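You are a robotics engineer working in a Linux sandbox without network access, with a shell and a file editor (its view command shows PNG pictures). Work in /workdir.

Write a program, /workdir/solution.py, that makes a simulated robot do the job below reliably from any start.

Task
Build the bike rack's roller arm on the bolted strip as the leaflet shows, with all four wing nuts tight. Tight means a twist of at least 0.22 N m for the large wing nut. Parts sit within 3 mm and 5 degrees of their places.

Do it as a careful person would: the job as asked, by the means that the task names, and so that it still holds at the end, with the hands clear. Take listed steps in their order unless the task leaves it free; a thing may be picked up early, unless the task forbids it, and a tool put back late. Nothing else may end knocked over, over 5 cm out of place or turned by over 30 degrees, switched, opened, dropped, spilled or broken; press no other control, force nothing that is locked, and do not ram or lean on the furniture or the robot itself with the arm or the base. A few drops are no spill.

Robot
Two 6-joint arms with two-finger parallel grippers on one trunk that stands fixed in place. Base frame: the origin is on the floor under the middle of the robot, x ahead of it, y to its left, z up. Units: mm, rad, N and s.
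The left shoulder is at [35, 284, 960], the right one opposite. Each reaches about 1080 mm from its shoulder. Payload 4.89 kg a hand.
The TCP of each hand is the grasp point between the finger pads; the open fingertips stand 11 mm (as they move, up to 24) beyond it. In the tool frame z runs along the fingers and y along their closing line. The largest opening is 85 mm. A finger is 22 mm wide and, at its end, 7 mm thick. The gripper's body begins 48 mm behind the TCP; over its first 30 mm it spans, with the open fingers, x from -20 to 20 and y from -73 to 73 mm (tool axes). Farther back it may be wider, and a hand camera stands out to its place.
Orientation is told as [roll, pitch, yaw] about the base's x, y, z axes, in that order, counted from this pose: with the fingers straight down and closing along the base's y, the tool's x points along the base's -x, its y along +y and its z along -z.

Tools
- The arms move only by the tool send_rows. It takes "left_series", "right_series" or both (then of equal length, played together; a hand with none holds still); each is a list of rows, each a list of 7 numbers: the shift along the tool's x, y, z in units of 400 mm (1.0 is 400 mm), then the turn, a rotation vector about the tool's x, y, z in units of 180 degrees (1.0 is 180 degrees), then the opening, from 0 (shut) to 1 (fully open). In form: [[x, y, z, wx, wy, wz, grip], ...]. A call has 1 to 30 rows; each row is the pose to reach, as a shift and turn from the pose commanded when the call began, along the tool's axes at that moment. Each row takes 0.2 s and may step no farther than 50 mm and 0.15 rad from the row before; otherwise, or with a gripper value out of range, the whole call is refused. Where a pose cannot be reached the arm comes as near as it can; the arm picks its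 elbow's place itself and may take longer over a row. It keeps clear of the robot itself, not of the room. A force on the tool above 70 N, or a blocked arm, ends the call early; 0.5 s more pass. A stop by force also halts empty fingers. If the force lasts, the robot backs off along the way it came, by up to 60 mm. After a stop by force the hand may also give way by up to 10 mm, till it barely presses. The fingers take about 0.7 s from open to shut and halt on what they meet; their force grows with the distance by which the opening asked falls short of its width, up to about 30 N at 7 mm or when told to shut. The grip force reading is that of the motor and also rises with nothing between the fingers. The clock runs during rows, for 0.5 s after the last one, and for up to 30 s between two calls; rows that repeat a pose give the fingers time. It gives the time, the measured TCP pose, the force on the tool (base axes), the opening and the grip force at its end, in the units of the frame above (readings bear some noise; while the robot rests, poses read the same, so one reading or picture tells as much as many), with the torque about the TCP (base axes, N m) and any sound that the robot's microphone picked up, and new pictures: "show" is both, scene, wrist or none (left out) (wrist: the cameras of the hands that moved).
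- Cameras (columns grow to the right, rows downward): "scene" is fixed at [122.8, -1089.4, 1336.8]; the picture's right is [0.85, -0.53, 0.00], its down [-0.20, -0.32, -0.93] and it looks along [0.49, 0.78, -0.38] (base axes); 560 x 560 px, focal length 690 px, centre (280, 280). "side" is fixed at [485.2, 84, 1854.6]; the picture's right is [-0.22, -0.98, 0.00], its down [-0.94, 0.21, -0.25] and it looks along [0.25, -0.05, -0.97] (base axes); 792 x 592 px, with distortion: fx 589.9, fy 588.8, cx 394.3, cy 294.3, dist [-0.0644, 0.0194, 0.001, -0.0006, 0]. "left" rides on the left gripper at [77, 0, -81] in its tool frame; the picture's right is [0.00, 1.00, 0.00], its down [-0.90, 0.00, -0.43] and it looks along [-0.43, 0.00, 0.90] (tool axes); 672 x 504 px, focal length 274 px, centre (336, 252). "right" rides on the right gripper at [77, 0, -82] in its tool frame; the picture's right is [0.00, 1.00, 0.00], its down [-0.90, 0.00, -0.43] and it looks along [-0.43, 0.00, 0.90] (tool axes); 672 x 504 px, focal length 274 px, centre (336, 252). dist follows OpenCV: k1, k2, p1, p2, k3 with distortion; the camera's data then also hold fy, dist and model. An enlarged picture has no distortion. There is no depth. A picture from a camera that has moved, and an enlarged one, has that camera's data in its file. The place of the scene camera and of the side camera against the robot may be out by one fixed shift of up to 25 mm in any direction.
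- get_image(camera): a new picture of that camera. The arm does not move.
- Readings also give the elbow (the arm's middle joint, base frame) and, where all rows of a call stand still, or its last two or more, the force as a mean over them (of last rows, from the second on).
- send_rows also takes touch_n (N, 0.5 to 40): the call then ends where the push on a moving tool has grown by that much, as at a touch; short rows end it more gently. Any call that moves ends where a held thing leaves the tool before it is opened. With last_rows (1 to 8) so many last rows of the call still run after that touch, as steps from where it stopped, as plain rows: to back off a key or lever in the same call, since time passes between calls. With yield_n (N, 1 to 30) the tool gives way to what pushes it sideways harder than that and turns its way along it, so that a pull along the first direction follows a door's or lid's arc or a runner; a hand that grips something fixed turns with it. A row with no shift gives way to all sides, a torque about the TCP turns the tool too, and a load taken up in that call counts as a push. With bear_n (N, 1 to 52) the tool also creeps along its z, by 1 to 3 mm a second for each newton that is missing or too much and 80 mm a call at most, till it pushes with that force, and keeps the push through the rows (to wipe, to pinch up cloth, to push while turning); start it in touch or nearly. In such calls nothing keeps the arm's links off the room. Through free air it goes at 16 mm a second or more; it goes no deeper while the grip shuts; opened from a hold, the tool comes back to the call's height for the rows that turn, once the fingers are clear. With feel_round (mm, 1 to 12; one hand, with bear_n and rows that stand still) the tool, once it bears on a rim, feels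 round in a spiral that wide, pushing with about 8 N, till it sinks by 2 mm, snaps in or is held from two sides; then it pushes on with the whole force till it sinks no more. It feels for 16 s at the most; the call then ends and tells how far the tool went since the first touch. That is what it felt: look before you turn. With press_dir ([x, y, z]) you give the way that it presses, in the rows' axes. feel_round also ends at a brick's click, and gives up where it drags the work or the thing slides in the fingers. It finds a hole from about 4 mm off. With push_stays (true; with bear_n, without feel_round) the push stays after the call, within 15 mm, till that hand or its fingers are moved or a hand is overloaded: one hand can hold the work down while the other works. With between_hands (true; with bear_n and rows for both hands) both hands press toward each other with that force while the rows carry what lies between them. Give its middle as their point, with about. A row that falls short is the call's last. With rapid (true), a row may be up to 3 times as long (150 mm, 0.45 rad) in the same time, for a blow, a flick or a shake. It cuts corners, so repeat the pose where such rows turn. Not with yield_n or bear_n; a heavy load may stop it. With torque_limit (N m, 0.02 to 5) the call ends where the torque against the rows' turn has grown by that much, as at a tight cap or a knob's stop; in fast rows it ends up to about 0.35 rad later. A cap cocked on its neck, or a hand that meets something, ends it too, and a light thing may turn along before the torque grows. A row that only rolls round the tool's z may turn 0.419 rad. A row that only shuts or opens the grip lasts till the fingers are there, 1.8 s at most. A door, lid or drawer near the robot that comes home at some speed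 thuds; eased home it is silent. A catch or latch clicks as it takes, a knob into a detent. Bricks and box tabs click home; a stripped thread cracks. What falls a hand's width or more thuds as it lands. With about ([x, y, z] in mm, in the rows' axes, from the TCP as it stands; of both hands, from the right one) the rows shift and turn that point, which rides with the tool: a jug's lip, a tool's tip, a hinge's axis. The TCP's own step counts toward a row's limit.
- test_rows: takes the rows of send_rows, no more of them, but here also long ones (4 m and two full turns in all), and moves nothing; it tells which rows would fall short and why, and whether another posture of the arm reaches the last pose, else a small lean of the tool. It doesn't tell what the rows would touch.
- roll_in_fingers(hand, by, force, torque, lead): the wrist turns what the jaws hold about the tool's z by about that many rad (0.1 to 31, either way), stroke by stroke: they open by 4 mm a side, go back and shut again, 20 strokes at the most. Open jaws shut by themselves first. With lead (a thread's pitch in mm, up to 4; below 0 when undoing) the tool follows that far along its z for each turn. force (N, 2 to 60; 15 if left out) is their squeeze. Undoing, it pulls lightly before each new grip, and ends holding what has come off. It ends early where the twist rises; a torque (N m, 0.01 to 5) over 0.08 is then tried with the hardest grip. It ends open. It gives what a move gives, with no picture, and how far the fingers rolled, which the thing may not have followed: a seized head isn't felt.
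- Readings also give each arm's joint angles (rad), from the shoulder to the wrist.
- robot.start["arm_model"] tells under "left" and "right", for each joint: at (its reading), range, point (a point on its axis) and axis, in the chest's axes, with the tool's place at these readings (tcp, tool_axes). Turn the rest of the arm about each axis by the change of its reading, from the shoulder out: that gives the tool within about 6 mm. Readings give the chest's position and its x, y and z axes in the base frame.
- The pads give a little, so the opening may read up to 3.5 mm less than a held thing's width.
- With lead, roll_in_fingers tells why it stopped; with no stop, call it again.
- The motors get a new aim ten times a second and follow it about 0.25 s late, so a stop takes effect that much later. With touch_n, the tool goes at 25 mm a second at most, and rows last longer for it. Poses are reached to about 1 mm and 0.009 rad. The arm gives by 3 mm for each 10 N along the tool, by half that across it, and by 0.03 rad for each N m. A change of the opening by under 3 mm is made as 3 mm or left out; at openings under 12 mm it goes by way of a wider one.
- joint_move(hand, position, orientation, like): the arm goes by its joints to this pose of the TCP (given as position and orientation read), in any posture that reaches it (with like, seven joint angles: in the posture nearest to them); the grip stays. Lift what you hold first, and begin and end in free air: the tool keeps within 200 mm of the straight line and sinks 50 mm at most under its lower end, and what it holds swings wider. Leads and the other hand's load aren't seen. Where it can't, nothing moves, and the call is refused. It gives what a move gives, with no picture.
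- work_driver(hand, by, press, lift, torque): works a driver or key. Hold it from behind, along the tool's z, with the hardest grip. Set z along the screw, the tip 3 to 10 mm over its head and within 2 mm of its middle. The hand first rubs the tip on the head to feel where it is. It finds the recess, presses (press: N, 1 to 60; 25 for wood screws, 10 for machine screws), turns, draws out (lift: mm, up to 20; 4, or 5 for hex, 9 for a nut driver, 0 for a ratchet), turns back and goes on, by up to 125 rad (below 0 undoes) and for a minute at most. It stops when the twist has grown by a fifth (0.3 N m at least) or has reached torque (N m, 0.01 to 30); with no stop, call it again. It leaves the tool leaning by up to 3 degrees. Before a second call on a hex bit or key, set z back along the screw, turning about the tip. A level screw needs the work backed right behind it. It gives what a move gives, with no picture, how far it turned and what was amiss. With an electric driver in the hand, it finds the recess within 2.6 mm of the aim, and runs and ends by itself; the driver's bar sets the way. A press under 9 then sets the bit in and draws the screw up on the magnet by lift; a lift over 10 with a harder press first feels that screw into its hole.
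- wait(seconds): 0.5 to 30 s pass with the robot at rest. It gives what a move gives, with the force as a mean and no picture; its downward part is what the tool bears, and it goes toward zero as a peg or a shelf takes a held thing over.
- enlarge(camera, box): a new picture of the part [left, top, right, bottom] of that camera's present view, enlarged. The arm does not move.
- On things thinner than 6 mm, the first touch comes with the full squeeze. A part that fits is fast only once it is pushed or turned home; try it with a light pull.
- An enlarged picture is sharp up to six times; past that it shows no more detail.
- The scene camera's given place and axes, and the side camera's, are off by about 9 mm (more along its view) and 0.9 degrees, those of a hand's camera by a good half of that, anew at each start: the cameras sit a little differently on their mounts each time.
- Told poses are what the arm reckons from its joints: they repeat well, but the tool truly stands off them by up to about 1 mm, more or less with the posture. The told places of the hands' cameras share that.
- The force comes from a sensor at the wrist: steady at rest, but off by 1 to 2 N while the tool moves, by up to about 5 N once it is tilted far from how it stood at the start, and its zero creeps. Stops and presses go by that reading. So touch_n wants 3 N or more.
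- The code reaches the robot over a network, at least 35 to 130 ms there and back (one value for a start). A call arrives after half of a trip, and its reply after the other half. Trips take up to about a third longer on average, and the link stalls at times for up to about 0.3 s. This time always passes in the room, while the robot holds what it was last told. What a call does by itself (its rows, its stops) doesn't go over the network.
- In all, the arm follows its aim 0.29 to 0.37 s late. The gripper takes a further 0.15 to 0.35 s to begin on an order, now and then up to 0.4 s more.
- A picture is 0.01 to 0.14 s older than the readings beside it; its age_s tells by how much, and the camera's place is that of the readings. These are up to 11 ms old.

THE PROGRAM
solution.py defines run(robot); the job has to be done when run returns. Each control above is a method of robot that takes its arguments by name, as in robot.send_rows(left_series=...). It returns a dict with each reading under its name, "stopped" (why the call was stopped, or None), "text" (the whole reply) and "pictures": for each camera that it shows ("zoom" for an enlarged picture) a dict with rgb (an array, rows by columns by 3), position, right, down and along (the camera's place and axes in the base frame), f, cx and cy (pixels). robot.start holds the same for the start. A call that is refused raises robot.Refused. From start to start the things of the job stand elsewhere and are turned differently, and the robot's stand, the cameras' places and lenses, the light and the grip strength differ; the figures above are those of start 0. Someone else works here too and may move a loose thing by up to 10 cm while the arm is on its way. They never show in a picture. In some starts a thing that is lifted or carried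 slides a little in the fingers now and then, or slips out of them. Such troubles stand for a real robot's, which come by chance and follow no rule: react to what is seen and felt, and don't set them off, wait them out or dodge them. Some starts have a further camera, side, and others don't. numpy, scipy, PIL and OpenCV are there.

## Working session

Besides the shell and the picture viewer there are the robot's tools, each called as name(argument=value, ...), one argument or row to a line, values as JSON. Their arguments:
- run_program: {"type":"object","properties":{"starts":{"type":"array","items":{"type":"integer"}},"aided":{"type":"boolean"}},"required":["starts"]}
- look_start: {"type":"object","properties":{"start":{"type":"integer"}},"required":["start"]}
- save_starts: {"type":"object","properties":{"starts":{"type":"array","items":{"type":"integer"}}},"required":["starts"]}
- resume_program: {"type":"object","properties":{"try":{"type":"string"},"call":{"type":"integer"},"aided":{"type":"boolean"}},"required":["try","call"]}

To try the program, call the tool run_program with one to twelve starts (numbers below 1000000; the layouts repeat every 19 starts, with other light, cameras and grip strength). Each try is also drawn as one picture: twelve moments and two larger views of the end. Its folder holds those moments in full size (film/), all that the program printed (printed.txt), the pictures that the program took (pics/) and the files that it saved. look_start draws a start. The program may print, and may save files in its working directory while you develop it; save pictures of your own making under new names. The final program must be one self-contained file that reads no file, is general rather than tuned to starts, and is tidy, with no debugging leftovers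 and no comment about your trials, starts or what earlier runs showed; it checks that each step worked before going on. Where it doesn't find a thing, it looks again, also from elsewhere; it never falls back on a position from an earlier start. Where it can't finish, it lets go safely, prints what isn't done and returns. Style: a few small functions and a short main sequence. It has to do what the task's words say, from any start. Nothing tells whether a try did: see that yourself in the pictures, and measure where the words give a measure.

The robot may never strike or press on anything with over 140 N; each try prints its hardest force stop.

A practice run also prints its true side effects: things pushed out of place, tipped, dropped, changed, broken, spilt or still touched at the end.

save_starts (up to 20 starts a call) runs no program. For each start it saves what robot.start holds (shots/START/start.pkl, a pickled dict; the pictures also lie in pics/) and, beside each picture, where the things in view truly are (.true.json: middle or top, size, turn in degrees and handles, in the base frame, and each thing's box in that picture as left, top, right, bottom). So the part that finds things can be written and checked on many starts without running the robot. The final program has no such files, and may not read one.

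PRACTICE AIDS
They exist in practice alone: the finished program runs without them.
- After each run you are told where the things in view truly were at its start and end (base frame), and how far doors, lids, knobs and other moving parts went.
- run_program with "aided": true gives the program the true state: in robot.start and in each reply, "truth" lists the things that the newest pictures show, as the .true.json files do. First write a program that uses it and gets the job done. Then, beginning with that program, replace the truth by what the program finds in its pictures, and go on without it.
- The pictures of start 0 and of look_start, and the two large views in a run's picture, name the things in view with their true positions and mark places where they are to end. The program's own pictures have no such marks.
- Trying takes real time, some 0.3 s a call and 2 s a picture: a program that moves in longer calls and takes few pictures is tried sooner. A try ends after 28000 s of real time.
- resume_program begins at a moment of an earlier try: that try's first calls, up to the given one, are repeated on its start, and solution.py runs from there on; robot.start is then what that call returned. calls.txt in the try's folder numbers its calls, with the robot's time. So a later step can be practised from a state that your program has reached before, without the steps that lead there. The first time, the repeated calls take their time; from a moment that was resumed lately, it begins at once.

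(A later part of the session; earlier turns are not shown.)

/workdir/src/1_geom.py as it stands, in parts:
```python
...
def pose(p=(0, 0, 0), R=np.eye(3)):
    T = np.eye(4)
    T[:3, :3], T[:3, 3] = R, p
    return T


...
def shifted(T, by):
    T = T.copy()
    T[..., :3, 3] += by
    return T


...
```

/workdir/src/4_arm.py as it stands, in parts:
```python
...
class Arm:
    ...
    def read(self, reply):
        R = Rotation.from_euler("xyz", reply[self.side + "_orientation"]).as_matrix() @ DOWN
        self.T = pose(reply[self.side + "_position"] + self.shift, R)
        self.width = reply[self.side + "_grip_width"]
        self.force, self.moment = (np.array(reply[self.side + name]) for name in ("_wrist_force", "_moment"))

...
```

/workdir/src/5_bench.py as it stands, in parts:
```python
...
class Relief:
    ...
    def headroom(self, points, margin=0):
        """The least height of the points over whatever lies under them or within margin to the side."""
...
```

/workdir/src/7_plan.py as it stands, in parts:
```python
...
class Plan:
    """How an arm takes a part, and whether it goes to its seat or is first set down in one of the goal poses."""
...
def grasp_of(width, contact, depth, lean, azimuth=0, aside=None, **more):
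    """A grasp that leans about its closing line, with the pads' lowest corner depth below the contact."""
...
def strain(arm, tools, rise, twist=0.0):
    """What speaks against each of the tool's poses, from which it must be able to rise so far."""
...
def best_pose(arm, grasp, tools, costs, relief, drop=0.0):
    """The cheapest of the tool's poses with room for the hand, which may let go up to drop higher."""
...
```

```bash
cd /workdir && cat src/6_find.py src/7_plan.py
```

```text
# ---------------------------------------------------------------- finding parts

SEEN, SURE = 0.45, 0.58  # shares of a part's edges that a picture bears out
STEADY, LOOSE = [3, 3, 0.7, 1, 1, 10], [3, 3, 2, 8, 8, 10]  # slack for a part that lies flat, or anyhow


@lru_cache(None)
def attitudes(kind, anyhow):
    """The ways a kind of part may be turned: as it rests on the flat, or anyhow."""
    step = dict(spacer=11.25, nut=15, fork=4, cover=1.5).get(kind, 360)
    spins = np.arange(0, 360 / SPINS[kind] if step < 360 else 1, step)
    if kind in ("fork", "cover"):
        return [turn(Z, a) for a in spins]
    if anyhow:
        return [turn(Z, a) @ turn(Y, tilt) @ turn(Z, b) for tilt in range(10, 180 if kind == "nut" else 90, 16)
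                for a in np.linspace(0, 360, round(22 * np.sin(np.radians(tilt))) + 2)[1:] for b in spins]
    rolls = dict(roller=[0], spacer=[0], nut=[0, -19, 19]).get(kind, [])
    return [turn(Z, a) for a in spins] + [turn(Z, a) @ turn(Y, 90) @ turn(Z, b) for b in rolls
                                          for a in range(0, 360 if kind == "nut" else 180, 10)]


def guesses_at(bench, kind, eye, spot, anyhow):
    """Poses in which a part resting on the bench would be seen in front of the spot."""
    shape = SHAPE[kind]
    anchors = [(*hole, BOARD) for hole in dict(fork=HOLES[1:3], cover=HOLES).get(kind, [])] or [shape.centre]
    return [bench.ground.rested(shape, pose(spot - R @ anchor, R), eye)
            for R in attitudes(kind, anyhow) for anchor in anchors]


def refit(bench, part, view, radius):
    """Fit a loose part anew within radius of where it was; gives the pose and its share."""
    shape, view = part.shape, view.behind(bench.things(part) + bench.bolts())
    yaws = dict(spacer=(0, -12, 12), nut=(0, -12, 12), fork=(0, -4, 4), cover=(0, -1.5, 1.5)).get(part.kind, (0,))
    guesses = [pose(part.centre) @ spin(Z, a) @ pose(-part.centre) @ part.T for a in yaws]
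    T, share = best_fit(shape, guesses, view, radius, LOOSE, least=0.4)
    for side in [np.eye(4)] + [spin(Y, 90)] * (part.kind == "nut"):
        flat = levelled(T @ side) @ inv(side)
        if angle_between(flat, T) < 14:
            flat = shifted(flat, apply(T, shape.centre) - apply(flat, shape.centre))
            flat = bench.ground.rested(shape, flat, view.T[:3, 3])
            flat, its_share = fit(shape, flat, view, STEADY, least=0.4)
            if its_share > 0.72 * share:
                return flat, its_share
    return T, share


def identify(bench, view, spot, kinds, thorough):
    """The part that is seen in front of a spot of the mat's plane, or None."""
    best, most = None, SEEN
    for anyhow in (False, True)[:1 + thorough]:
        for kind in kinds:
            if anyhow and most > SURE and kind != best.kind:
                continue
            guesses = guesses_at(bench, kind, view.T[:3, 3], spot, anyhow)
            radius, slack = dict(flange=28, roller=34, spacer=24, nut=24).get(kind, 14), LOOSE if anyhow else STEADY
            T, share = best_fit(SHAPE[kind], guesses, view, radius, slack, 12 if anyhow else 4, least=0.8)
            if share - 0.05 * anyhow > most:
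                best, most = Part(kind, T, share), share
    return best


class EdgeMap:
    """The edges on the bench that nothing known accounts for, seen from above."""
    XS, YS = np.arange(-235, 270, 1.0), np.arange(-640, 640, 1.0)

    def __init__(self, view, frame):
        self.frame, self.eye = frame, apply(inv(frame), view.T[:3, 3])
        top, seen = view.top_view(np.log(cv2.GaussianBlur(view.light, (0, 0), 1) + 0.004), frame, self.XS, self.YS)
        g = (cv2.Sobel(top, cv2.CV_32F, 1, 0) + 1j * cv2.Sobel(top, cv2.CV_32F, 0, 1)) / 8
        energy = (abs(g) ** 2).mean(2) + 1e-9
        self.direction = (g * g).mean(2) / energy
        self.strength = np.clip((np.sqrt(energy) - 0.1) / 0.15, 0, 1) * seen
        self.strength[(self.XS[:, None] > LEAFLET_FOOT - 3) & (abs(self.YS) < 260)] = 0
        for z in (0, TABLE):
            rim = self.pixels(apply(frame, box(MAT_X, MAT_Y, (z, z)).corners))
            cv2.polylines(self.strength, [rim], True, 0, 5)

    def pixels(self, points):
        rays = apply(inv(self.frame), points) - self.eye
        flat = self.eye + rays * (self.eye[2] / np.maximum(-rays[:, 2:], 20))
        return cv2.convexHull(np.rint(flat[:, 1::-1] - [self.YS[0], self.XS[0]]).astype(np.int32))

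    def erase(self, solids):
        for outline in (self.pixels(solid.corners) for solid in solids):
            cv2.fillConvexPoly(self.strength, outline, 0)
            cv2.polylines(self.strength, [outline], True, 0, 10)

    def busiest(self):
        """The spot with the most edges of all directions around it, and their amount."""
        def near(values):
            return cv2.GaussianBlur(cv2.resize(values, None, fx=1 / 3, fy=1 / 3, interpolation=cv2.INTER_AREA), (0, 0), 3.5)

        aligned = self.strength * self.direction
        amount = near(self.strength) - np.hypot(near(aligned.real.copy()), near(aligned.imag.copy()))
        i, j = np.unravel_index(amount.argmax(), amount.shape)
        return apply(self.frame, [self.XS[3 * i + 1], self.YS[3 * j + 1], 0]), amount[i, j]


def take_stock(bench, view):
    """Bring the list of loose parts, and of other things in the way, up to date with a view."""
    for part in list(bench.loose):
        if view.behind(bench.things(part)).screened(apply(part.T, part.shape.points)).mean() < 0.4:
            part.T, part.share = refit(bench, part, view, 5)
            if part.share < SEEN:
                bench.loose.remove(part)
    bench.clutter = [thing for thing in bench.clutter if view.screened(thing.centre[None])[0]]
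    edges = EdgeMap(view, bench.frame)
    edges.erase(bench.fixtures() + bench.things() + view.screens)
    for _ in range(30):
        spot, amount = edges.busiest()
        if amount < 0.045:
            break
        kinds = [kind for kind in SHAPE if bench.lacks(kind)]
        uneven = bench.ground.headroom(spot[None], 36) < bench.ground.headroom(spot[None], -36) - 5
        part = identify(bench, view.behind(bench.things()), spot, kinds, uneven)
        unknown = prism(ring(16, 12), 0, 45).at(pose(spot))
        if part:
            part.T, part.share = refit(bench, part, view, 2)
            bench.loose.append(part)
        else:
            bench.clutter.append(unknown)
        edges.erase(part.shape.at(part.T) if part else [unknown])


def rough_bench(view):
    """The bench's frame from the pattern of strip, cleats and cover on the mat, and how well it matches."""
    red = np.log(view.tone[..., 0] ** 2 / view.tone[..., 1])
    x, y = np.meshgrid(np.arange(-60, 119, 3.0), np.arange(-225, 226, 3.0), indexing="ij")
    pattern = ((abs(abs(x - 50) - 50) < 20) & (abs(y) < 167)) | ((abs(x) < 32) & (abs(abs(y) - 160) < 21))
    xs, ys, matches = np.arange(-360, 420, 3.0), np.arange(-600, 600, 3.0), []
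    grain = np.random.default_rng(0).uniform(0, 0.02, (len(xs), len(ys))).astype(np.float32)
    for yaw in np.arange(-24, 25, 1.5):
        frame = pose([750, 0, BENCH_HEIGHT + 20], turn(Z, yaw))
        top, seen = view.top_view(red, frame, xs, ys)
        top = np.where(seen, top, np.median(top[seen])) + grain
        match = cv2.matchTemplate(top, pattern.astype(np.float32), cv2.TM_CCOEFF_NORMED)
        i, j = np.unravel_index(match.argmax(), match.shape)
        matches.append((frame @ pose([xs[i] - x[0, 0], ys[j] - y[0, 0], -20]), match.max()))
    return max(matches, key=lambda entry: entry[1])


def exact_bench(view, rough):
    """The bench's level frame, from the edges of the strip, its bolts and the cover."""
    shape = bolted_strip().add(rectangle(19, 166.5, (100, 0)), 12, 27).drill(4.7, 12, 27, np.add(HOLES, (100, 0)))
    guesses = [rough @ pose(z * Z, turn(Z, a)) for a in (-1.5, 0, 1.5) for z in range(-24, 25, 6)]
    T, share = best_fit(shape, guesses, view, 24, [4, 4, 8, 0.15, 0.15, 1.5], 6)
    return levelled(T), share


# ---------------------------------------------------------------- choosing grasps

BLOCKED = np.inf


@dataclass(eq=False)
class Grasp:
    T: np.ndarray        # the tool's pose in the part's frame
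    contact: np.ndarray  # the point between the pads, in the part's frame
    width: float
    cost: float = 0.0
    mounts: bool = True  # whether the part can go onto its bolt in this grasp


@dataclass
class Plan:
    """How an arm takes a part, and whether it goes to its seat or is first set down in one of the goal poses."""
    cost: float = BLOCKED
    part: Part = None
    arm: Arm = None
    grasp: Grasp = None
    tool: np.ndarray = None
    opening: float = FULL_OPENING
    goals: np.ndarray = None


def cheapest(plans):
    return min(plans, key=lambda plan: plan.cost, default=Plan())


def grasp_of(width, contact, depth, lean, azimuth=0, aside=None, **more):
    """A grasp that leans about its closing line, with the pads' lowest corner depth below the contact."""
    sin, cos = abs(np.sin(np.radians(lean))), np.cos(np.radians(lean))
    aside = min(abs(lean) / 25, 1) * max(0, 11 - depth) if aside is None else aside
    on_pad = [-np.sign(lean) * aside, 0, fingertip(width) - (depth - (11 - aside) * sin) / cos]
    R = turn(Z, azimuth) @ turn(Y, lean) @ DOWN
    return Grasp(pose(contact - R @ on_pad, R), np.array(contact, float), width, **more)


@lru_cache(None)
def grasps(kind):
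    leans = (0, -15, 15, -30, 30, -45, 45)
    if kind in ("flange", "roller", "spacer"):
        width, height, depth = dict(flange=(50, 5.6, 4), roller=(34.5, 45, 15), spacer=(37, 24, 9))[kind]
        return [grasp_of(width, height * Z, depth, lean) for lean in leans]
    if kind == "washer":
        return ([grasp_of(24, 1.5 * Z, 4.5, lean) for lean in leans[:5]]
                + [grasp_of(24, 2.2 * Z, 1.4, lean, cost=40) for lean in leans[:3]])
    if kind == "nut":
        return ([grasp_of(16.5, 8 * Z, 4.5, lean, 90, mounts=not lean) for lean in leans]
                + [grasp_of(39.4, 16.8 * Z, 8, lean, mounts=False) for lean in leans[:3]]
                + [grasp_of(39.4, 16.8 * Z, 14.85, lean, aside=-6, mounts=False) for lean in (-45, 45)]
                + [grasp_of(39.4, 16.8 * Z, 12, lean, aside=-6, mounts=False) for lean in (-30, 30)])
    width, x = dict(fork=(40.3, -1.3), cover=(38, 0))[kind]
    return [grasp_of(width, (x, 0, 7.5), depth, lean, azimuth, cost=cost) for depth, cost in ((12, 0), (6, 30))
            for lean in (0, -8, 8, -16, 16, -24, 24, -32, 32, -42, 42) for azimuth in (90, -90)]


def pinches(part, relief):
    """Grasps straight from above for a part that lies awkwardly; they only serve to move it."""
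    found = []
    for azimuth, aside in itertools.product(range(0, 360, 15), (0, -5, 5)):
        frame = pose(part.centre, turn(Z, azimuth) @ DOWN) @ pose(aside * X)
        points = apply(inv(frame) @ part.T, part.shape.points)
        ends = [(x, y + 8 * np.sign(y), 0) for x in (-11, 0, 11) for y in (points[:, 1].min(), points[:, 1].max())]
        depth = min(relief.headroom(apply(frame, ends), 2) - 1.6, points[:, 2].max() - 1, points[:, 2].min() + 30)
        points = points[(abs(points[:, 0]) < 11) & (points[:, 2] < depth - 1.5)]
        if len(points) < 10 or not 8 < np.ptp(points[:, 1]) < 70:
            continue
        sides = [points[s * points[:, 1] > (s * points[:, 1]).max() - 1] for s in (1, -1)]
        skew = np.maximum(sides[0].min(0) - sides[1].max(0), sides[1].min(0) - sides[0].max(0)).clip(0)[::2]
        width, contact = np.ptp(points[:, 1]), (sides[0].mean(0) + sides[1].mean(0)) / 2
        to_part = inv(part.T) @ frame
        found.append(Grasp(to_part @ pose([0, contact[1], depth - fingertip(width)]), apply(to_part, contact), width,
                           60 + 200 * norm(skew) / width + 2 * norm(contact[::2]), mounts=False))
    return sorted(found, key=lambda grasp: grasp.cost)[:16]


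def strain(arm, tools, rise, twist=0.0):
    """What speaks against each of the tool's poses, from which it must be able to rise so far."""
    spare = np.minimum(arm.spare_reach(tools), arm.spare_reach(shifted(tools, rise * Z)))
    turned = arm.twist(tools)
    cost = (0.25 * tilt_of(tools) + 0.008 * tilt_of(tools) ** 2 + 0.05 * abs(turned - twist) + 0.6 * (12 - spare).clip(0)
            + 0.05 * (-100 * tools[:, 2, 0]).clip(0) ** 1.5)  # a low camera sees badly
    far = tools[:, 1, 3] * np.sign(arm.shoulder[1]) < -330
    return np.where((spare < 0) | (abs(turned) > TWIST_LIMIT - 4) | (tools[:, 2, 2] > -0.5) | far, BLOCKED, cost)


def best_pose(arm, grasp, tools, costs, relief, drop=0.0):
    """The cheapest of the tool's poses with room for the hand, which may let go up to drop higher."""
    best = Plan()
    for i in np.argsort(costs):
        if costs[i] + grasp.cost >= best.cost:
            break
        for play, margin, extra in ((14, 6, 0), (10, 2, 15), (6, 0, 45)):
            opening = min(grasp.width + play, FULL_OPENING)
            lacking = max(0, 0.5 - arm.headroom(relief, tools[i], opening, grasp.width, margin))
            cost = costs[i] + grasp.cost + extra + 0.4 * lacking
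            if lacking <= drop and cost < best.cost:
                tool = shifted(tools[i], (lacking + 1.5) * Z) if lacking else tools[i]
                best = Plan(cost, None, arm, grasp, tool, opening)
    return best


def best_pick(arm, grasp, part, relief):
    """The pads may meet the part a little askew, since it then turns to fit them."""
    askew = dict(fork=(0, 3, 6, 10), cover=(0, 3, 6, 10, 14)).get(part.kind, (0, 8) if tilt_of(part.T) > 3 else (0,))
    angles = np.unique([askew, np.negative(askew)])
    across = np.cross(grasp.T[:3, 1], Z) if part.kind != "nut" else grasp.T[:3, 0]
    rolled = np.array([pose(grasp.contact) @ spin(across, a) @ pose(-grasp.contact) @ grasp.T for a in angles])
    alike = symmetries(part.kind) if grasp in grasps(part.kind) else np.eye(4)[None]
    tools = (part.T @ alike[:, None] @ rolled).reshape(-1, 4, 4)
    return best_pose(arm, grasp, tools, strain(arm, tools, 20) + np.tile(2 * abs(angles), len(alike)), relief)


def best_place(arm, grasp, held, goals, relief):
    """Where the tool sets a part down in one of the goal poses."""
    tools = goals @ inv(held)
    return best_pose(arm, grasp, tools, strain(arm, tools, 15), relief, drop=3)


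def best_mount(bench, arm, grasp, held, seat, relief):
    """Where the tool lets go of a part on its bolts."""
    alike = turns(24) if seat.kind == "nut" else symmetries(seat.kind)
    tools, height = bench.strip @ seat.T @ alike @ inv(held), BOLT_TOP - seat.T[2, 3]
    costs = strain(arm, tools, height + 4, 160 if seat.kind == "nut" else 0)
    if seat.kind == "nut":
        costs[arm.twist(tools) < 140] = BLOCKED
    return best_pose(arm, grasp, tools, costs, relief, drop=max(height - 7, 0))


@lru_cache(None)
def turns(n):
    return np.array([spin(Z, 360 * k / n) for k in range(n)])


def free_spots(bench, part, near):
    """Places on the mat that will stay free, the roomy ones and those near the given point first."""
    relief = bench.relief(part, finished=True)
    spots = apply(bench.frame, [(x, y, 0) for x in range(MAT_X[0] + 35, MAT_X[1] - 30, 22)
                                for y in range(MAT_Y[0] + 60, MAT_Y[1] - 55, 25)])
    room = sum(relief.headroom(spots[:, None], margin) > -0.5 for margin in (32, 44, 58))
    order, chosen = np.argsort(norm(spots - near, axis=1) - 120 * room), []
    for spot in spots[order][room[order] > 0]:
        if all(norm(spot - other) > 60 for other in chosen):
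            chosen.append(spot)
    return chosen[:8]


def resting_goals(part, spot):
    """Sets of poses for a part at a spot, from the best to the worst: upright, lying, as it is turned now."""
    up = np.eye(4) if part.T[2, 2] > 0 or part.kind == "nut" else symmetries(part.kind)[-1]
    toward_robot = [spin(Z, a + 180 - np.degrees(np.arctan2(part.T[1, 2], part.T[0, 2]))) for a in range(-60, 61, 15)]
    as_it_is = pose(R=part.T[:3, :3])
    lying = [spin(Z, 180 + a) @ spin(Y, 90) @ S for a in range(-60, 61, 15) for S in symmetries("nut")]
    sets = [turns(24) @ up, lying * (part.kind == "nut"), [S @ as_it_is for S in toward_robot]]
    lowered = [[shifted(T, spot - apply(T, part.shape.centre) * [1, 1, 0] - apply(T, part.shape.points)[:, 2].min() * Z)
                for T in poses] for poses in sets]
    return [np.array(poses) for poses in lowered if poses]


def plan_direct(bench, part, seat, relief):
    """The best way to take a part straight to its seat."""
    plans = []
    for arm, grasp in itertools.product(bench.arms, grasps(part.kind)):
        mount = best_mount(bench, arm, grasp, inv(grasp.T), seat, relief) if grasp.mounts else Plan()
        if mount.cost < cheapest(plans).cost:
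            plans.append(best_pick(arm, grasp, part, relief))
            plans[-1].cost, plans[-1].part = plans[-1].cost + mount.cost, part
    return cheapest(plans)


def plan_relay(bench, part, seat, relief):
    """The best way to set a part down elsewhere, so that it gets nearer to going onto its seat."""
    near = (part.centre + 2 * apply(bench.strip, seat.T[:3, 3] if seat else np.zeros(3))) / 3
    spots = free_spots(bench, part, near)
    picks = [best_pick(arm, grasp, part, relief) for arm in bench.arms for grasp in grasps(part.kind)]
    for rank in range(3):
        if rank == 1:
            picks += [best_pick(arm, grasp, part, relief) for grasp in pinches(part, relief) for arm in bench.arms]
        plans = []
        for spot in spots:
            goals = resting_goals(part, spot)[:rank + 1][-1]
            extra = 60 + 100 * rank + 0.05 * norm(spot - near)
            if seat and not rank:
                extra += plan_direct(bench, Part(part.kind, goals[0]), seat, relief).cost
            for pick in picks:
                if pick.cost + extra < cheapest(plans).cost:
                    cost = pick.cost + extra + best_place(pick.arm, pick.grasp, inv(pick.grasp.T), goals, relief).cost
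                    plans.append(Plan(cost, part, pick.arm, pick.grasp, pick.tool, pick.opening, goals))
        if cheapest(plans).cost < BLOCKED:
            return cheapest(plans)
    return Plan()


def plan_for(bench, seat):
    """The best next move toward filling a seat."""
    parts = [part for part in bench.loose if part.kind == seat.kind]
    best = Plan()
    for planner, good_enough in ((plan_direct, 90), (plan_relay, BLOCKED)):
        for part in parts:
            plan = planner(bench, part, seat, bench.relief(part))
            plan.cost += 80 * part.misses + 600 * max(0, SURE - part.share)
            best = cheapest([best, plan])
        if best.cost < good_enough:
            break
    return best


def plan_clearing(bench):
    """A move for a part that the growing roller arm would shut in; it has no part if there is none."""
    for part in bench.loose:
        x, y, _ = apply(inv(bench.frame), part.centre)
        if part.kind in ("spacer", "nut") and part.share > SURE and part.misses < 2 and abs(x + 20) < 110 and abs(y) < 215:
            relief = bench.relief(part, finished=True)
            later = cheapest(best_pick(arm, grasp, part, relief) for arm in bench.arms for grasp in grasps(part.kind))
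            if later.cost > 50 and (plan := plan_relay(bench, part, None, bench.relief(part))).part:
                return plan
    return Plan()
```

```bash
cd /workdir && cat dev/mk.sh dev/off.py dev/f3.py dev/p1.py dev/hack.py dev/e3.py dev/e5.py; ls runs runs/013* tmp | head -100
```

```text
#!/bin/bash
# mk.sh [extra files...] : build solution.py from src + extras
cd /workdir; cat src/[0-9]*.py "$@" > solution.py; python3 -c "import ast;ast.parse(open('solution.py').read())"
# offline helpers
import glob, json, sys, os, pickle, time
for _f in sorted(glob.glob('/workdir/src/[0-9]*.py')): exec(compile(open(_f).read(),_f,'exec'))
np.set_printoptions(precision=2,suppress=True,linewidth=170)
def told_pose(p): return pose(p["position"], Rotation.from_matrix(np.c_[p["right"],p["down"],p["along"]]).as_matrix())
def heading(v): return np.degrees(np.arctan2(v[1], v[0]))
def load(f):
    p=json.load(open(f[:-4]+'.json')); p['rgb']=cv2.imread(f)[:,:,::-1].copy(); return p
def draw(view,items,k=1,crop=None,solids=()):
    im=cv2.resize(view.rgb[:,:,::-1].clip(0,255).astype(np.uint8),None,fx=k,fy=k,interpolation=cv2.INTER_CUBIC); U=[]
    for s in solids:
        uv=(view.project(s.corners)+0.5)*k-0.5; n=len(uv)//2
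        for a in (uv[:n],uv[n:]): cv2.polylines(im,[(a*16).astype(np.int32)],True,(255,255,0),1,cv2.LINE_AA,4)
    for s,T in items:
        _,uv,_,_=view.visible_edges(s,T); U.append(uv)
        for u in (uv+0.5)*k-0.5: cv2.circle(im,tuple((u*16).astype(int)),14,(255,0,255),-1,cv2.LINE_AA,4)
    if crop:
        U=np.vstack(U)*k
        if len(U)==0: U=np.array([[336*k,252*k]])
        c=(U.min(0)+U.max(0))/2; r=max((U.max(0)-U.min(0)).max()*0.65,30)
        im=cv2.resize(cv2.getRectSubPix(im,(int(2*r),int(2*r)),tuple(map(float,c))),(crop,crop),interpolation=cv2.INTER_AREA)
    return im
def sheet(ims,cols,out='tmp/s1.png'):
    ims=list(ims)
    while len(ims)%cols: ims.append(np.zeros_like(ims[0]))
    cv2.imwrite(out,np.vstack([np.hstack(ims[i:i+cols]) for i in range(0,len(ims),cols)]))
def label(im,t,y=14):
    cv2.putText(im,t,(3,y),0,0.45,(0,0,0),3); cv2.putText(im,t,(3,y),0,0.45,(0,255,255),1); return im
COVER={0:(920,-15),1:(870,-165),2:(820,-165),3:(820,-65),4:(920,-15),5:(770,-65),6:(770,-65),7:(920,-15),8:(920,35),9:(820,-115),10:(970,-15),11:(870,-15),12:(870,-65),13:(820,-15),14:(920,-165),15:(820,-15),16:(920,-115),17:(920,-165),18:(870,-115)}
HAVE=[0,1,2,3,4,5,7,8,9,10,11,13,14,15,17,18]
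def getlog(n): return pickle.load(open(glob.glob(f'/workdir/runs/01[01]_start{n}/log.pkl')[0],'rb'))
def tiles(log,side):
    P=[p for tag,s,T,p in log if tag=='tile' and s==side]
    a, b, c, d = (np.asarray(tile["rgb"], np.float32)[..., :3] + 1 for tile in P)
    top, bottom = (np.hstack([l, r * np.median(l[:, -2:] / r[:, :2], (0, 1))]) for l, r in ((a, b), (c, d)))
    return dict(P[0],rgb=np.vstack([top, bottom * np.median(top[-2:] / bottom[:2], (0, 1))]))
def truth(n):
    out=[]
    for f in glob.glob(f'/workdir/shots/{n}/pics/*.true.json'):
        for t in json.load(open(f))['things']:
            if not any(t['centre']==o['centre'] for o in out): out.append(t)
    return out
EYE=pickle.load(open('/workdir/tmp/eye.pkl','rb'))
def logview(n,side,T,p):
    E0,E=EYE[n,side]; return View(p,pose(T[:3,3],told_pose(p)[:3,:3]@E0[:3,:3].T)@E)
def survey_view(n,side,log=None):
    log=log or getlog(n); T=[T for tag,s,T,p in log if s==side and tag=='tile'][0]; return logview(n,side,T,tiles(log,side))
exec(open('dev/off.py').read())
BOTH=bolted_strip().add(rectangle(19,166.5,(100,0)),12,27).drill(4.7,12,27,[(100,y) for y in BOLT_Y])
for n in map(int,sys.argv[1:]):
  log=getlog(n); bench=None; t0=time.time(); LOG=[]
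  for side in ('left','right'):
    v=survey_view(n,side,log); B=pose([COVER[n][0]-100,COVER[n][1],752])
    T,s=best_fit(BOTH,[B],v,6,[3,3,3,.3,.3,1])
    v.T=shifted(v.T,B[:3,3]-T[:3,3])
    if bench is None:
        bench=Bench(B,[])
    take_stock(bench,v)
  print(n,round(time.time()-t0,1),[k for k in SHAPE if bench.lacks(k)],' '.join(f'{p.kind[:2]}{p.share:.2f}'+(f'/{tilt_of(p.T):.0f}' if 3<tilt_of(p.T)<87 else '') for p in bench.loose[6:]))
  pickle.dump([(p.kind,p.T) for p in bench.loose if p.share>.5],open(f'tmp/stock{n}.pkl','wb'))
exec(open('dev/off.py').read())
class F: pass
def mkarms(n):
    F.start=pickle.load(open(f'shots/{n}/start.pkl','rb')); return [Arm(F,s) for s in ('left','right')]
def desc(pl):
    if pl.cost==BLOCKED: return 'BLOCKED'
    a=pl.arm; k=pl.part.kind
    return f"{a.side[0]}{pl.cost:.0f}/t{tilt_of(pl.tool):.0f}"+('P' if pl.grasp not in grasps(k) else '')+('' if pl.opening>pl.grasp.width+13 else f'o{pl.opening-pl.grasp.width:.0f}')
if __name__=='__main__':
 for n in map(int,sys.argv[1:]):
  arms=mkarms(n); B=pose([COVER[n][0]-100,COVER[n][1],752]); bench=Bench(B,arms); t0=time.time()
  bench.loose=[Part(k,T) for k,T in pickle.load(open(f'tmp/stock{n}.pkl','rb'))]; out=[]
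  for kind,ys,z in LEAFLET:
    for k in range(4):
        if kind not in ('flange','fork'): break
        pl=plan_clearing(bench); part=pl.part
        if not part: break
        out.append('clear-'+part.kind+':'+desc(pl)); part.T=best_place(pl.arm,pl.grasp,inv(pl.grasp.T),pl.goals,bench.relief(part)).tool@inv(pl.grasp.T)
    out.append('|'+kind[:2])
    for y in ys:
      seat=Part(kind,pose([0,y,z])); s=[]
      for k in range(4):
        pl=plan_for(bench,seat); s.append(desc(pl))
        if pl.cost==BLOCKED: break
        if pl.goals is None: bench.loose.remove(pl.part); break
        pl.part.T=best_place(pl.arm,pl.grasp,inv(pl.grasp.T),pl.goals,bench.relief(pl.part)).tool@inv(pl.grasp.T)
      out.append('>'.join(s)); bench.mounted.append(seat)
  print(n,f'{time.time()-t0:.0f}s',' '.join(out),flush=True)

def say(A,t,r=None): print(t,A.T[:3,3].round(1),'tw',round(A.twist(A.T)),'w',A.width,'F',A.force,'M',A.moment,(r or '')[:150])
def arm5(robot,side):
    import pickle
    np.set_printoptions(precision=2,suppress=True,linewidth=200)
    class F: start=pickle.load(open('/workdir/shots/5/start.pkl','rb'))
    A=Arm(F,side); A.robot=robot; A.read(robot.start); A.mount=CAL5[side]; return A
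def run(robot):
    A=arm5(robot,'right'); z0=751.1
    N=pose([565.7,-378.41,z0+8.25],turn(Z,heading([.19,-.98])+180)@turn(Y,-90)); print(N)
    th=45; z=-(np.cos(np.radians(th))*X+np.sin(np.radians(th))*Z); x=np.cross(Y,z)
    if x@X<0: x=-x
    R=np.c_[x,np.cross(z,x),z]
    c=np.array([-5.5,0,fingertip(39.4)-5.0])
    G=pose(np.array([0,0,16.8])-R@c,R)
    P=N@G; print(A.reaches(P),A.twist(P))
    A.move(shifted(P,[0,0,100]),shifted(P,[0,0,20]),opening=54); A.settle(shifted(P,[0,0,20]),0.5); say(A,'hover')
    r=A.move(P,touch_n=6); say(A,'down',r); v=A.look(N[:3,3],70); N2,s=fit(SHAPE['nut'],N,[v],[2,2,.2,1,1,5]); print(N2[:3,3],s)
    A.grip(0); say(A,'shut'); A.look(N[:3,3],70)
    r=A.move(shifted(P,[0,0,150])); say(A,'up',r); v=A.look((A.T@inv(G))[:3,3],70)
    N2,s=fit(SHAPE['nut'],A.T@inv(G),[v],[2,2,2,8,8,8]); print('in hand',(G@inv(A.T)@N2)[:3,3],np.degrees(rotvec((G@inv(A.T)@N2)[:3,:3])),s)
    U=pose([540,-80,z0],turn(Z,215)); Q=U@G; print(A.reaches(Q),A.twist(Q),Q[:3,2])
    r=A.move(shifted(Q,[0,0,150]),shifted(Q,[0,0,10])); A.settle(shifted(Q,[0,0,10]),.5); say(A,'over',r); v=A.look((A.T@inv(G))[:3,3],70)
    N2,s=fit(SHAPE['nut'],A.T@inv(G),[v],[2,2,2,8,8,8]); print('in hand',(G@inv(A.T)@N2)[:3,3],np.degrees(rotvec((G@inv(A.T)@N2)[:3,:3])),s)
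    r=A.move(shifted(Q,[0,0,-2]),touch_n=5,step=2); say(A,'set',r)
    A.grip(54); A.look(U[:3,3],70)
    A.move(shifted(A.T,[0,0,100]))
    G2=pose([0,0,10+fingertip(39.4)],turn(Z,180)@DOWN); P=U@G2
    A.move(shifted(P,[0,0,40])); v=A.look(U[:3,3]+10*Z,70); say(A,'look')
    U,s=fit(SHAPE['nut'],U,[v],[3,3,.2,.1,.1,8]); print(U[:3,3],heading(U[:3,0]),s); P=U@G2
    A.move(shifted(P,[0,0,12])); A.settle(shifted(P,[0,0,12]),.4); r=A.move(P,touch_n=6); say(A,'down',r); A.look(U[:3,3]+10*Z,70)
    A.grip(0); say(A,'shut'); r=A.move(shifted(P,[0,0,140])); say(A,'up',r)
    v=A.look(apply(A.T@inv(G2),10*Z),70); N2,s=fit(SHAPE['nut'],A.T@inv(G2),[v],[2,2,2,5,5,5]); D=G2@inv(A.T)@N2; print('in hand',D[:3,3],np.degrees(rotvec(D[:3,:3])),s)
    B=pose([668.32,-110.19,869.9]); Q=A.tool_pose(B[:3,3]+G2[:3,3],twist=0)
    A.move(shifted(Q,[0,0,25])); v=A.look(B[:3,3]+10*Z,80); B2,s=fit(SHAPE['tip'],B,[v],[2,2,.3,0,0,0]); print('bolt',B2[:3,3],s)
    A.move(shifted(Q,[0,0,4])); A.settle(shifted(Q,[0,0,4]),.3); say(A,'above'); print(Q[:3,3]); A.look(B[:3,3]+5*Z,60)
def run(robot):
    A=arm5(robot,'right'); A.asked=54; z0=751.1
    U=pose([540,-80,z0],turn(Z,215)); v=A.look(U[:3,3]+10*Z,70)
    U,s=max((fit(SHAPE['nut'],T,[v],[2,2,.2,.1,.1,8]) for T in search(SHAPE['nut'],[U@pose(R=turn(Z,a)) for a in range(0,180,8)],v,6)),key=lambda t:t[1]); print(U[:3,3],heading(U[:3,0]),s)
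    G2=pose([0,0,3.5+fingertip(16.5)],turn(Z,90)@DOWN)
    P=min((U@pose(R=turn(Z,a))@G2 for a in (0,180)),key=lambda T:abs(A.twist(T)))
    A.move(shifted(P,[0,0,25]),opening=30); A.move(P); A.settle(P,.4); say(A,'down'); v=A.look(U[:3,3]+10*Z,60)
    U,s=fit(SHAPE['nut'],U,[v],[2,2,.2,.1,.1,8]); print(U[:3,3],heading(U[:3,0]),s); H=inv(A.T)@U; print('pre',H[:3,3])
    A.grip(0); say(A,'shut')
    B=pose([668.62,-110.3,869.9]); Q=A.tool_pose(B[:3,3]+G2[:3,3],twist=160)
    A.move(shifted(P,[0,0,150]),shifted(Q,[0,0,25])); v=A.look(B[:3,3]+15*Z,80); B,s=fit(SHAPE['tip'],B,[v],[2,2,.3,0,0,0]); print('bolt',B[:3,3],s)
    N,s=fit(SHAPE['nut'],A.T@H,[v],[1,2,.3,.5,.5,8]); H=inv(A.T)@N; print('in hand',H[:3,3],s)
    Q=shifted(A.T,B[:3,3]-N[:3,3]); print(Q[:3,3])
    A.move(shifted(Q,[0,0,2])); A.settle(shifted(Q,[0,0,2]),.4); say(A,'above')
    r=A.move(shifted(Q,[0,0,-5]),touch_n=5,step=1.5); say(A,'touch',r)
    for k in range(3):
        r=A.send([[0,0,0,0,0,i*0.37/np.pi] for i in range(1,6)],bear_n=5); say(A,'turn',r['stopped'])
    A.look(B[:3,3]+5*Z,60)
    r=A.send([[0,0,-i*1/400,0,0,0] for i in range(1,5)],touch_n=8); say(A,'pull',r['stopped'])
    r=A.send([[0,0,0,0,0,0]]*3,bear_n=2); say(A,'back',r['stopped'])
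    for k in range(4):
        A.grip(50); A.send([[0,0,0,0,0,-i/8] for i in range(1,9)]); A.grip(0); say(A,'regrip')
        r=A.send([[0,0,i/8*.625/400,0,0,i/8] for i in range(1,9)],torque_limit=0.25); say(A,'turn',r['stopped']); print(r['clock'])
    A.grip(50); v=A.look(B[:3,3]+5*Z,60)
    for dz in (-2,-4,-6):
        N,s=max((fit(SHAPE['nut'],T,[v],[.3,.3,3,.5,.5,8]) for T in search(SHAPE['nut'],[B@pose([0,0,dz],turn(Z,a)) for a in range(0,180,8)],v,1)),key=lambda t:t[1]); print((N-B)[:3,3],s)
runs:
002_start0
003_start5
004_start5
005_start5
006_start5
007_start5
008_start5
009_start5
010_start0
010_start10
010_start14
010_start17
011_start1
011_start11
011_start13
011_start15
011_start18
011_start2
011_start3
011_start4
011_start5
011_start7
011_start8
011_start9
012_start0
013_start0

runs/013_start0:
calls.txt
film
film.png
log.pkl
pics
printed.txt
solution.py

tmp:
M5_0.npy
M5_21.npy
a.txt
b.txt
cal.pkl
cal5_0.npy
cal5_21.npy
eye.pkl
hand.py
m_scene_0.png
m_scene_1.png
m_side_0.png
m_side_1.png
m_side_2.png
mont.py
padg.npy
s1.png
s2.png
sheet.py
stock0.pkl
stock1.pkl
stock10.pkl
stock11.pkl
stock13.pkl
stock14.pkl
stock15.pkl
stock17.pkl
stock18.pkl
stock2.pkl
stock3.pkl
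stock4.pkl
stock5.pkl
stock7.pkl
stock8.pkl
stock9.pkl
t.py
tab.py
```

View /workdir/start0/pics/000_scene.png

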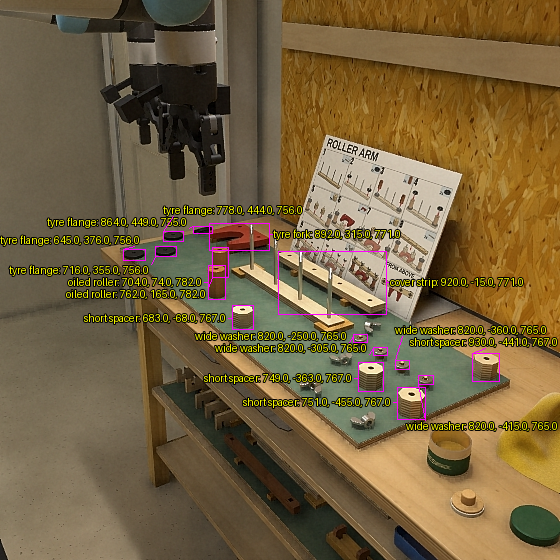

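View /workdir/start0/pics/000_side.png

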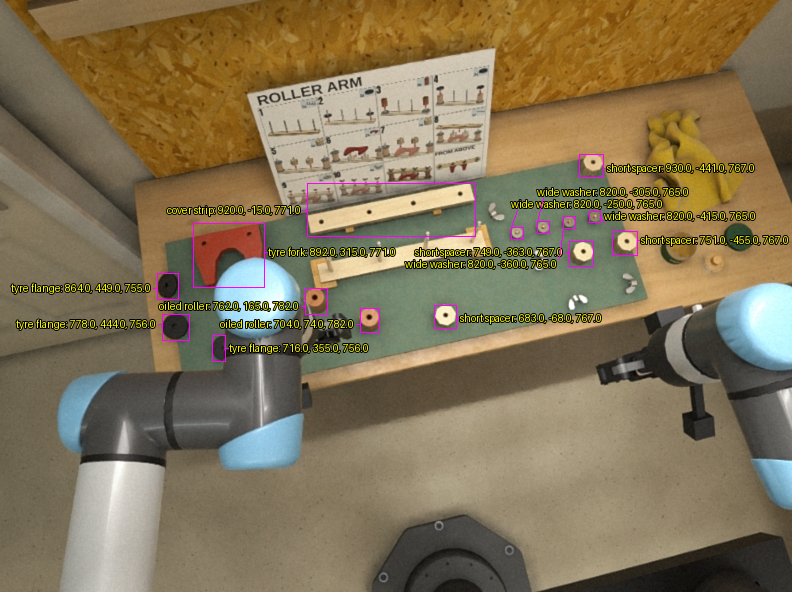

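```bash
cd /workdir && cat dev/s1.py dev/s2.py; cat runs/009_start5/printed.txt | cut -c1-250; cat runs/013_start0/printed.txt | cut -c1-300; ls start0/pics shots/0 shots/0/pics
```

```text
def run(robot):
    import pickle, time
    np.set_printoptions(precision=2,suppress=True,linewidth=200)
    log=[]
    arms={s:Arm(robot,s) for s in ('left','right')}
    def shot(A,tag,box=None):
        r=robot.get_image(camera=A.side) if box is None else robot.enlarge(camera=A.side,box=box)
        p=dict(r['pictures'][A.side if box is None else 'zoom']); 
        log.append((tag,A.side,A.T.copy(),p)); return r
    def park(A):
        sg=1 if A.side=='left' else -1
        A.move(A.tool_pose([450,sg*480,1080]))
    cov=[t for t in robot.start['truth'] if 'cover' in t['name']][0]
    c=np.array(cov['centre'],float); c[2]=779; strip=c-[100,0,27]
    L,R=arms['left'],arms['right']
    park(R)
    L.move(pose([700,0,1110],turn(Y,-8)@DOWN)); shot(L,'over')
    for A,sg in ((L,1),(R,-1)):
        t=c+[-20,sg*30,0]
        for lean,side,tw in ((25,0,0),(35,-25,85),(35,25,160),(35,25,-85)):
            out=unit((t-A.shoulder)*[1,1,0]); z=turn(Z,side)@(out*np.sin(np.radians(lean))-Z*np.cos(np.radians(lean)))
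            T=A.tool_pose(t-z*215,z,tw*sg); 
            r=A.move(A.drawn_in(T)); rr=shot(A,'cal')
        T=A.tool_pose(strip+[-20,sg*235,350]); T=pose(T[:3,3],DOWN)
        A.move(A.drawn_in(T)); shot(A,'half')
        for top in (0,150):
            for left in (136,336):
                shot(A,'tile',[left,top,left+200,top+150])
        park(A)
    pickle.dump(log,open('log.pkl','wb'))


def run(robot):
    import pickle
    A=Arm(robot,'right'); S=View(robot.start['pictures']['scene']); log=[]
    p=np.array([430,-420,1000.]); d=unit(p+[0,0,80]-S.T[:3,3]); z=unit(-Z+d*d[2])
    def shot(tag,half):
        c=S.project(apply(A.T,[0,0,-half*0.9]))+.5; r=half*S.f/800
        pic=robot.enlarge(camera='scene',box=[int(np.clip(u,0,560)) for u in (*(c-r*1.15),*(c+r*1.15))])['pictures']['zoom']; log.append((tag,A.T.copy(),A.width,pic))
    T=pose(p,np.c_[d,np.cross(z,d),z]); print(A.twist(T))
    A.move(T)
    for w in (85,50,22):
        A.grip(w); shot('front',75)
    T=pose(p,np.c_[np.cross(d,z),d,z]); print(A.twist(T)); A.move(T,opening=50); shot('side',85); shot('side',190)
    pickle.dump(log,open('log.pkl','wb'))
[537.92 -81.12 751.18] -127.40787172723967 0.7321656234474345
down [537.6 -81.6 779. ] tw -59 w 29.6 F [-0.4  0.7 -0.5] M [-0.03 -0.06  0.03] 
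[537.61 -80.46 751.16] -127.20681542256357 0.7086517857099933
pre [ 0.62  0.72 27.85]
shut [537.6 -81.6 779. ] tw -59 w 16.7 F [-0.5  0.5 -0.2] M [-0.02 -0.11  0.02] 
bolt [ 668.44 -110.07  869.94] 0.7969578145135766
in hand [-1.76  0.12 27.93] 0.7810212757489593
[ 670.32 -110.02  897.86]
above [ 670.3 -109.9  899.2] tw 160 w 16.7 F [-1.   0.2 -0.7] M [ 0.   -0.15  0.02] 
touch [ 670.6 -110.2  896. ] tw 160 w 16.7 F [-0.6  0.7 -0.1] M [-0.08  0.04  0.04] stopped in row 8 (right hand): the force on the tool changed by as much as was asked; the commanded pose now lies on the row's line, as far along as t
turn [ 670.8 -110.7  895.7] tw 54 w 16.7 F [-2.  -2.6  5.1] M [-0.01  0.05  0.04] 
turn [ 670.4 -109.3  895.3] tw -52 w 16.7 F [-1.1  2.6  4.5] M [-0.08 -0.05  0.05] 
turn [ 670.8 -109.8  894.9] tw -158 w 16.7 F [-1.3  2.8  4.3] M [-0.07 -0.06  0.04] 
pull [ 670.7 -109.8  895.4] tw -158 w 16.7 F [ 0.   0.6 -3.4] M [-0.06 -0.03  0.01] 
back [ 670.8 -109.5  894.8] tw -158 w 16.7 F [-2.   2.7  8. ] M [-0.11 -0.05  0.  ] 
regrip [ 670.8 -110.3  891.1] tw 22 w 16.7 F [-1.   1.3  0.3] M [ 0.09 -0.05  0.02] 
turn [ 671.2 -110.1  890.5] tw -158 w 16.7 F [-1.8  1.3  0.5] M [0.01 0.06 0.05] 
116.6
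regrip [ 671.1 -109.8  890.7] tw 22 w 16.7 F [-0.8  0.4 -0.2] M [ 0.07 -0.05  0.02] 
turn [ 670.8 -110.2  890.1] tw -158 w 16.7 F [-1.9  0.5 -0.1] M [0.06 0.05 0.05] 
125.0
regrip [ 670.8 -110.2  890.1] tw 22 w 16.7 F [-0.8  1.1  0. ] M [ 0.   -0.07 -0.01] 
turn [ 670.8 -110.1  889.5] tw -158 w 16.7 F [-1.2  0.1 -0.6] M [ 0.04 -0.09  0.05] 
133.6
regrip [ 670.6 -110.1  889.5] tw 22 w 16.7 F [-0.6  0.4  0.5] M [-0.06 -0.13  0.02] 
turn [ 671.  -110.1  888.9] tw -158 w 16.7 F [-2.   1.2  0.4] M [-0.04  0.03  0.05] 
142.0
[ 0.33 -1.13 -5.59] 0.6238418650333944
[ 0.42 -1.02 -6.41] 0.6696973870532107
[ 0.47 -0.97 -6.42] 0.6980479624031234
-106.61335860760593
-16.613358607605928
shots/0:
pics
start.pkl

shots/0/pics:
000_left.json
000_left.png
000_left.true.json
000_right.json
000_right.png
000_right.true.json
000_scene.json
000_scene.png
000_scene.true.json
000_side.json
000_side.png
000_side.true.json

start0/pics:
000_left.json
000_left.png
000_right.json
000_right.png
000_scene.json
000_scene.png
000_side.json
000_side.png
```

```bash
cd /workdir && cp src/7_plan.py old/7_plan_v2.py && python3 - <<'EOF'
import re
p='src/7_plan.py'; s=open(p).read()
s=s.replace('''                + [grasp_of(39.4, 16.8 * Z, 12, lean, aside=-6, mounts=False) for lean in (-30, 30)])
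''','''                + [grasp_of(39.4, 16.8 * Z, 12, lean, aside=-6, cost=70, mounts=False) for lean in (-30, 30)])
''')
s=s.replace('''def best_pose(arm, grasp, tools, costs, relief, drop=0.0):
    """The cheapest of the tool's poses with room for the hand, which may let go up to drop higher."""''','''def best_pose(arm, grasp, tools, costs, relief, short=1.5, per_mm=10.0):
    """The cheapest of the tool's poses with room for the hand, which may stop up to short above the pose."""''')
s=s.replace('''            lacking = max(0, 0.5 - arm.headroom(relief, tools[i], opening, grasp.width, margin))
            cost = costs[i] + grasp.cost + extra + 0.4 * lacking
            if lacking <= drop and cost < best.cost:
                tool = shifted(tools[i], (lacking + 1.5) * Z) if lacking else tools[i]
                best = Plan(cost, None, arm, grasp, tool, opening)
''','''            lacking = max(0, 0.8 - arm.headroom(relief, tools[i], opening, grasp.width, margin))
            cost = costs[i] + grasp.cost + extra + per_mm * lacking
            if lacking <= short and cost < best.cost:
                best = Plan(cost, None, arm, grasp, shifted(tools[i], lacking * Z), opening)
''')
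s=s.replace("strain(arm, tools, 15), relief, drop=3)","strain(arm, tools, 15), relief, 7, 8)")
s=s.replace("return best_pose(arm, grasp, tools, costs, relief, drop=max(height - 7, 0))","return best_pose(arm, grasp, tools, costs, relief, max(height - 7, 0), 0.4)")
open(p,'w').write(s)
EOF
cat dev/p2.py; (OMP_NUM_THREADS=1 timeout 280 python3 dev/p1.py 0 1 2 3 4 5 7 8 > tmp/a.txt &  OMP_NUM_THREADS=1 timeout 280 python3 dev/p1.py 9 10 11 13 14 15 17 18 > tmp/b.txt; wait); cat tmp/a.txt tmp/b.txt | sed -E 's/\|fl.*\|nu/ nu/' 
```

```text
exec(open('dev/p1.py').read().split("if __name__")[0])
n=5; arms=mkarms(n); B=pose([COVER[n][0]-100,COVER[n][1],752]); bench=Bench(B)
bench.loose=[Part(k,T) for k,T in pickle.load(open(f'tmp/stock{n}.pkl','rb')) if k=='nut']
for part in bench.loose:
    rel=bench.relief(part); print(apply(inv(B),part.centre),part.T[:3,2],part.T[:3,0])
    print([round(best_pick(arms[1],g,part,rel).cost,0) for g in grasps('nut')])
    P=pinches(part,rel); print([(round(g.cost),round(g.width),round(best_pick(arms[1],g,part,rel).cost,0)) for g in P])
0 4s  nu r157/t44>l2/t0 r157/t45>l2/t0 r159/t45>r5/t0 r291/t0P>r156/t45>r4/t0
1 4s  nu r155/t45>l2/t0 r157/t44>r3/t0 r160/t45>r3/t0 r158/t46>r3/t0
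2 4s clear-nut:r153/t45  nu l3/t0 r158/t46>r0/t0 r159/t45>r4/t0 r170/t44o10>r5/t0
3 7s  nu r157/t45>l2/t0 l159/t46>r1/t0 l159/t46>l1/t0 r320/t0P>r158/t45>r5/t0
4 5s  nu r155/t45>l3/t0 r156/t44>l2/t0 r160/t44>r5/t0 r291/t0P>r289/t0P>r288/t0P>r288/t0P
5 5s clear-nut:l317/t0Po10 clear-nut:r288/t0P  nu r157/t44>l1/t0 r158/t45>l0/t0 r158/t45>r2/t0 r164/t45>l2/t0
7 5s  nu r156/t45>l3/t0 r158/t46>r1/t0 r160/t45>r2/t0 r359/t0P>r157/t45>r4/t0
8 4s  nu r157/t46>l2/t0 r158/t45>l2/t0 r160/t46>l2/t0 r160/t46>r4/t0
9 4s  nu r156/t44>l2/t0 r157/t45>l2/t0 r157/t44>r0/t0 r160/t46>r5/t0
10 8s  nu l158/t45>l1/t0 r162/t44>l9/t0 r293/t0P>r160/t45>r5/t0 r292/t0P>r160/t45>r2/t0
11 9s  nu r155/t43>l2/t0 r157/t46>l2/t0 r293/t0P>r288/t0P>l286/t0P>l286/t0P l304/t0Po10>l157/t45>r2/t0
13 6s  nu r158/t46>l2/t0 r158/t45>l2/t0 r158/t46>l4/t0 l406/t0P>r402/t0P>r402/t0P>r402/t0P
14 13s  nu r159/t45>r1/t0 r374/t0P>l176/t45o10>r2/t0 r387/t0P>r161/t45>r4/t0 r393/t0P>r191/t46o10>r3/t0
15 4s clear-nut:r308/t0Po10 clear-nut:l154/t45  nu r1/t0 r154/t45>l2/t0 r157/t45>l2/t0 r170/t46o10>l3/t0
17 8s  nu r155/t45>l2/t0 r155/t46>r5/t0 r292/t0P>r162/t45>r5/t0 r348/t0P>r157/t45>r4/t0
18 4s  nu r155/t45>l2/t0 r155/t45>l3/t0 r157/t46>r4/t0 r161/t46>r5/t0
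```

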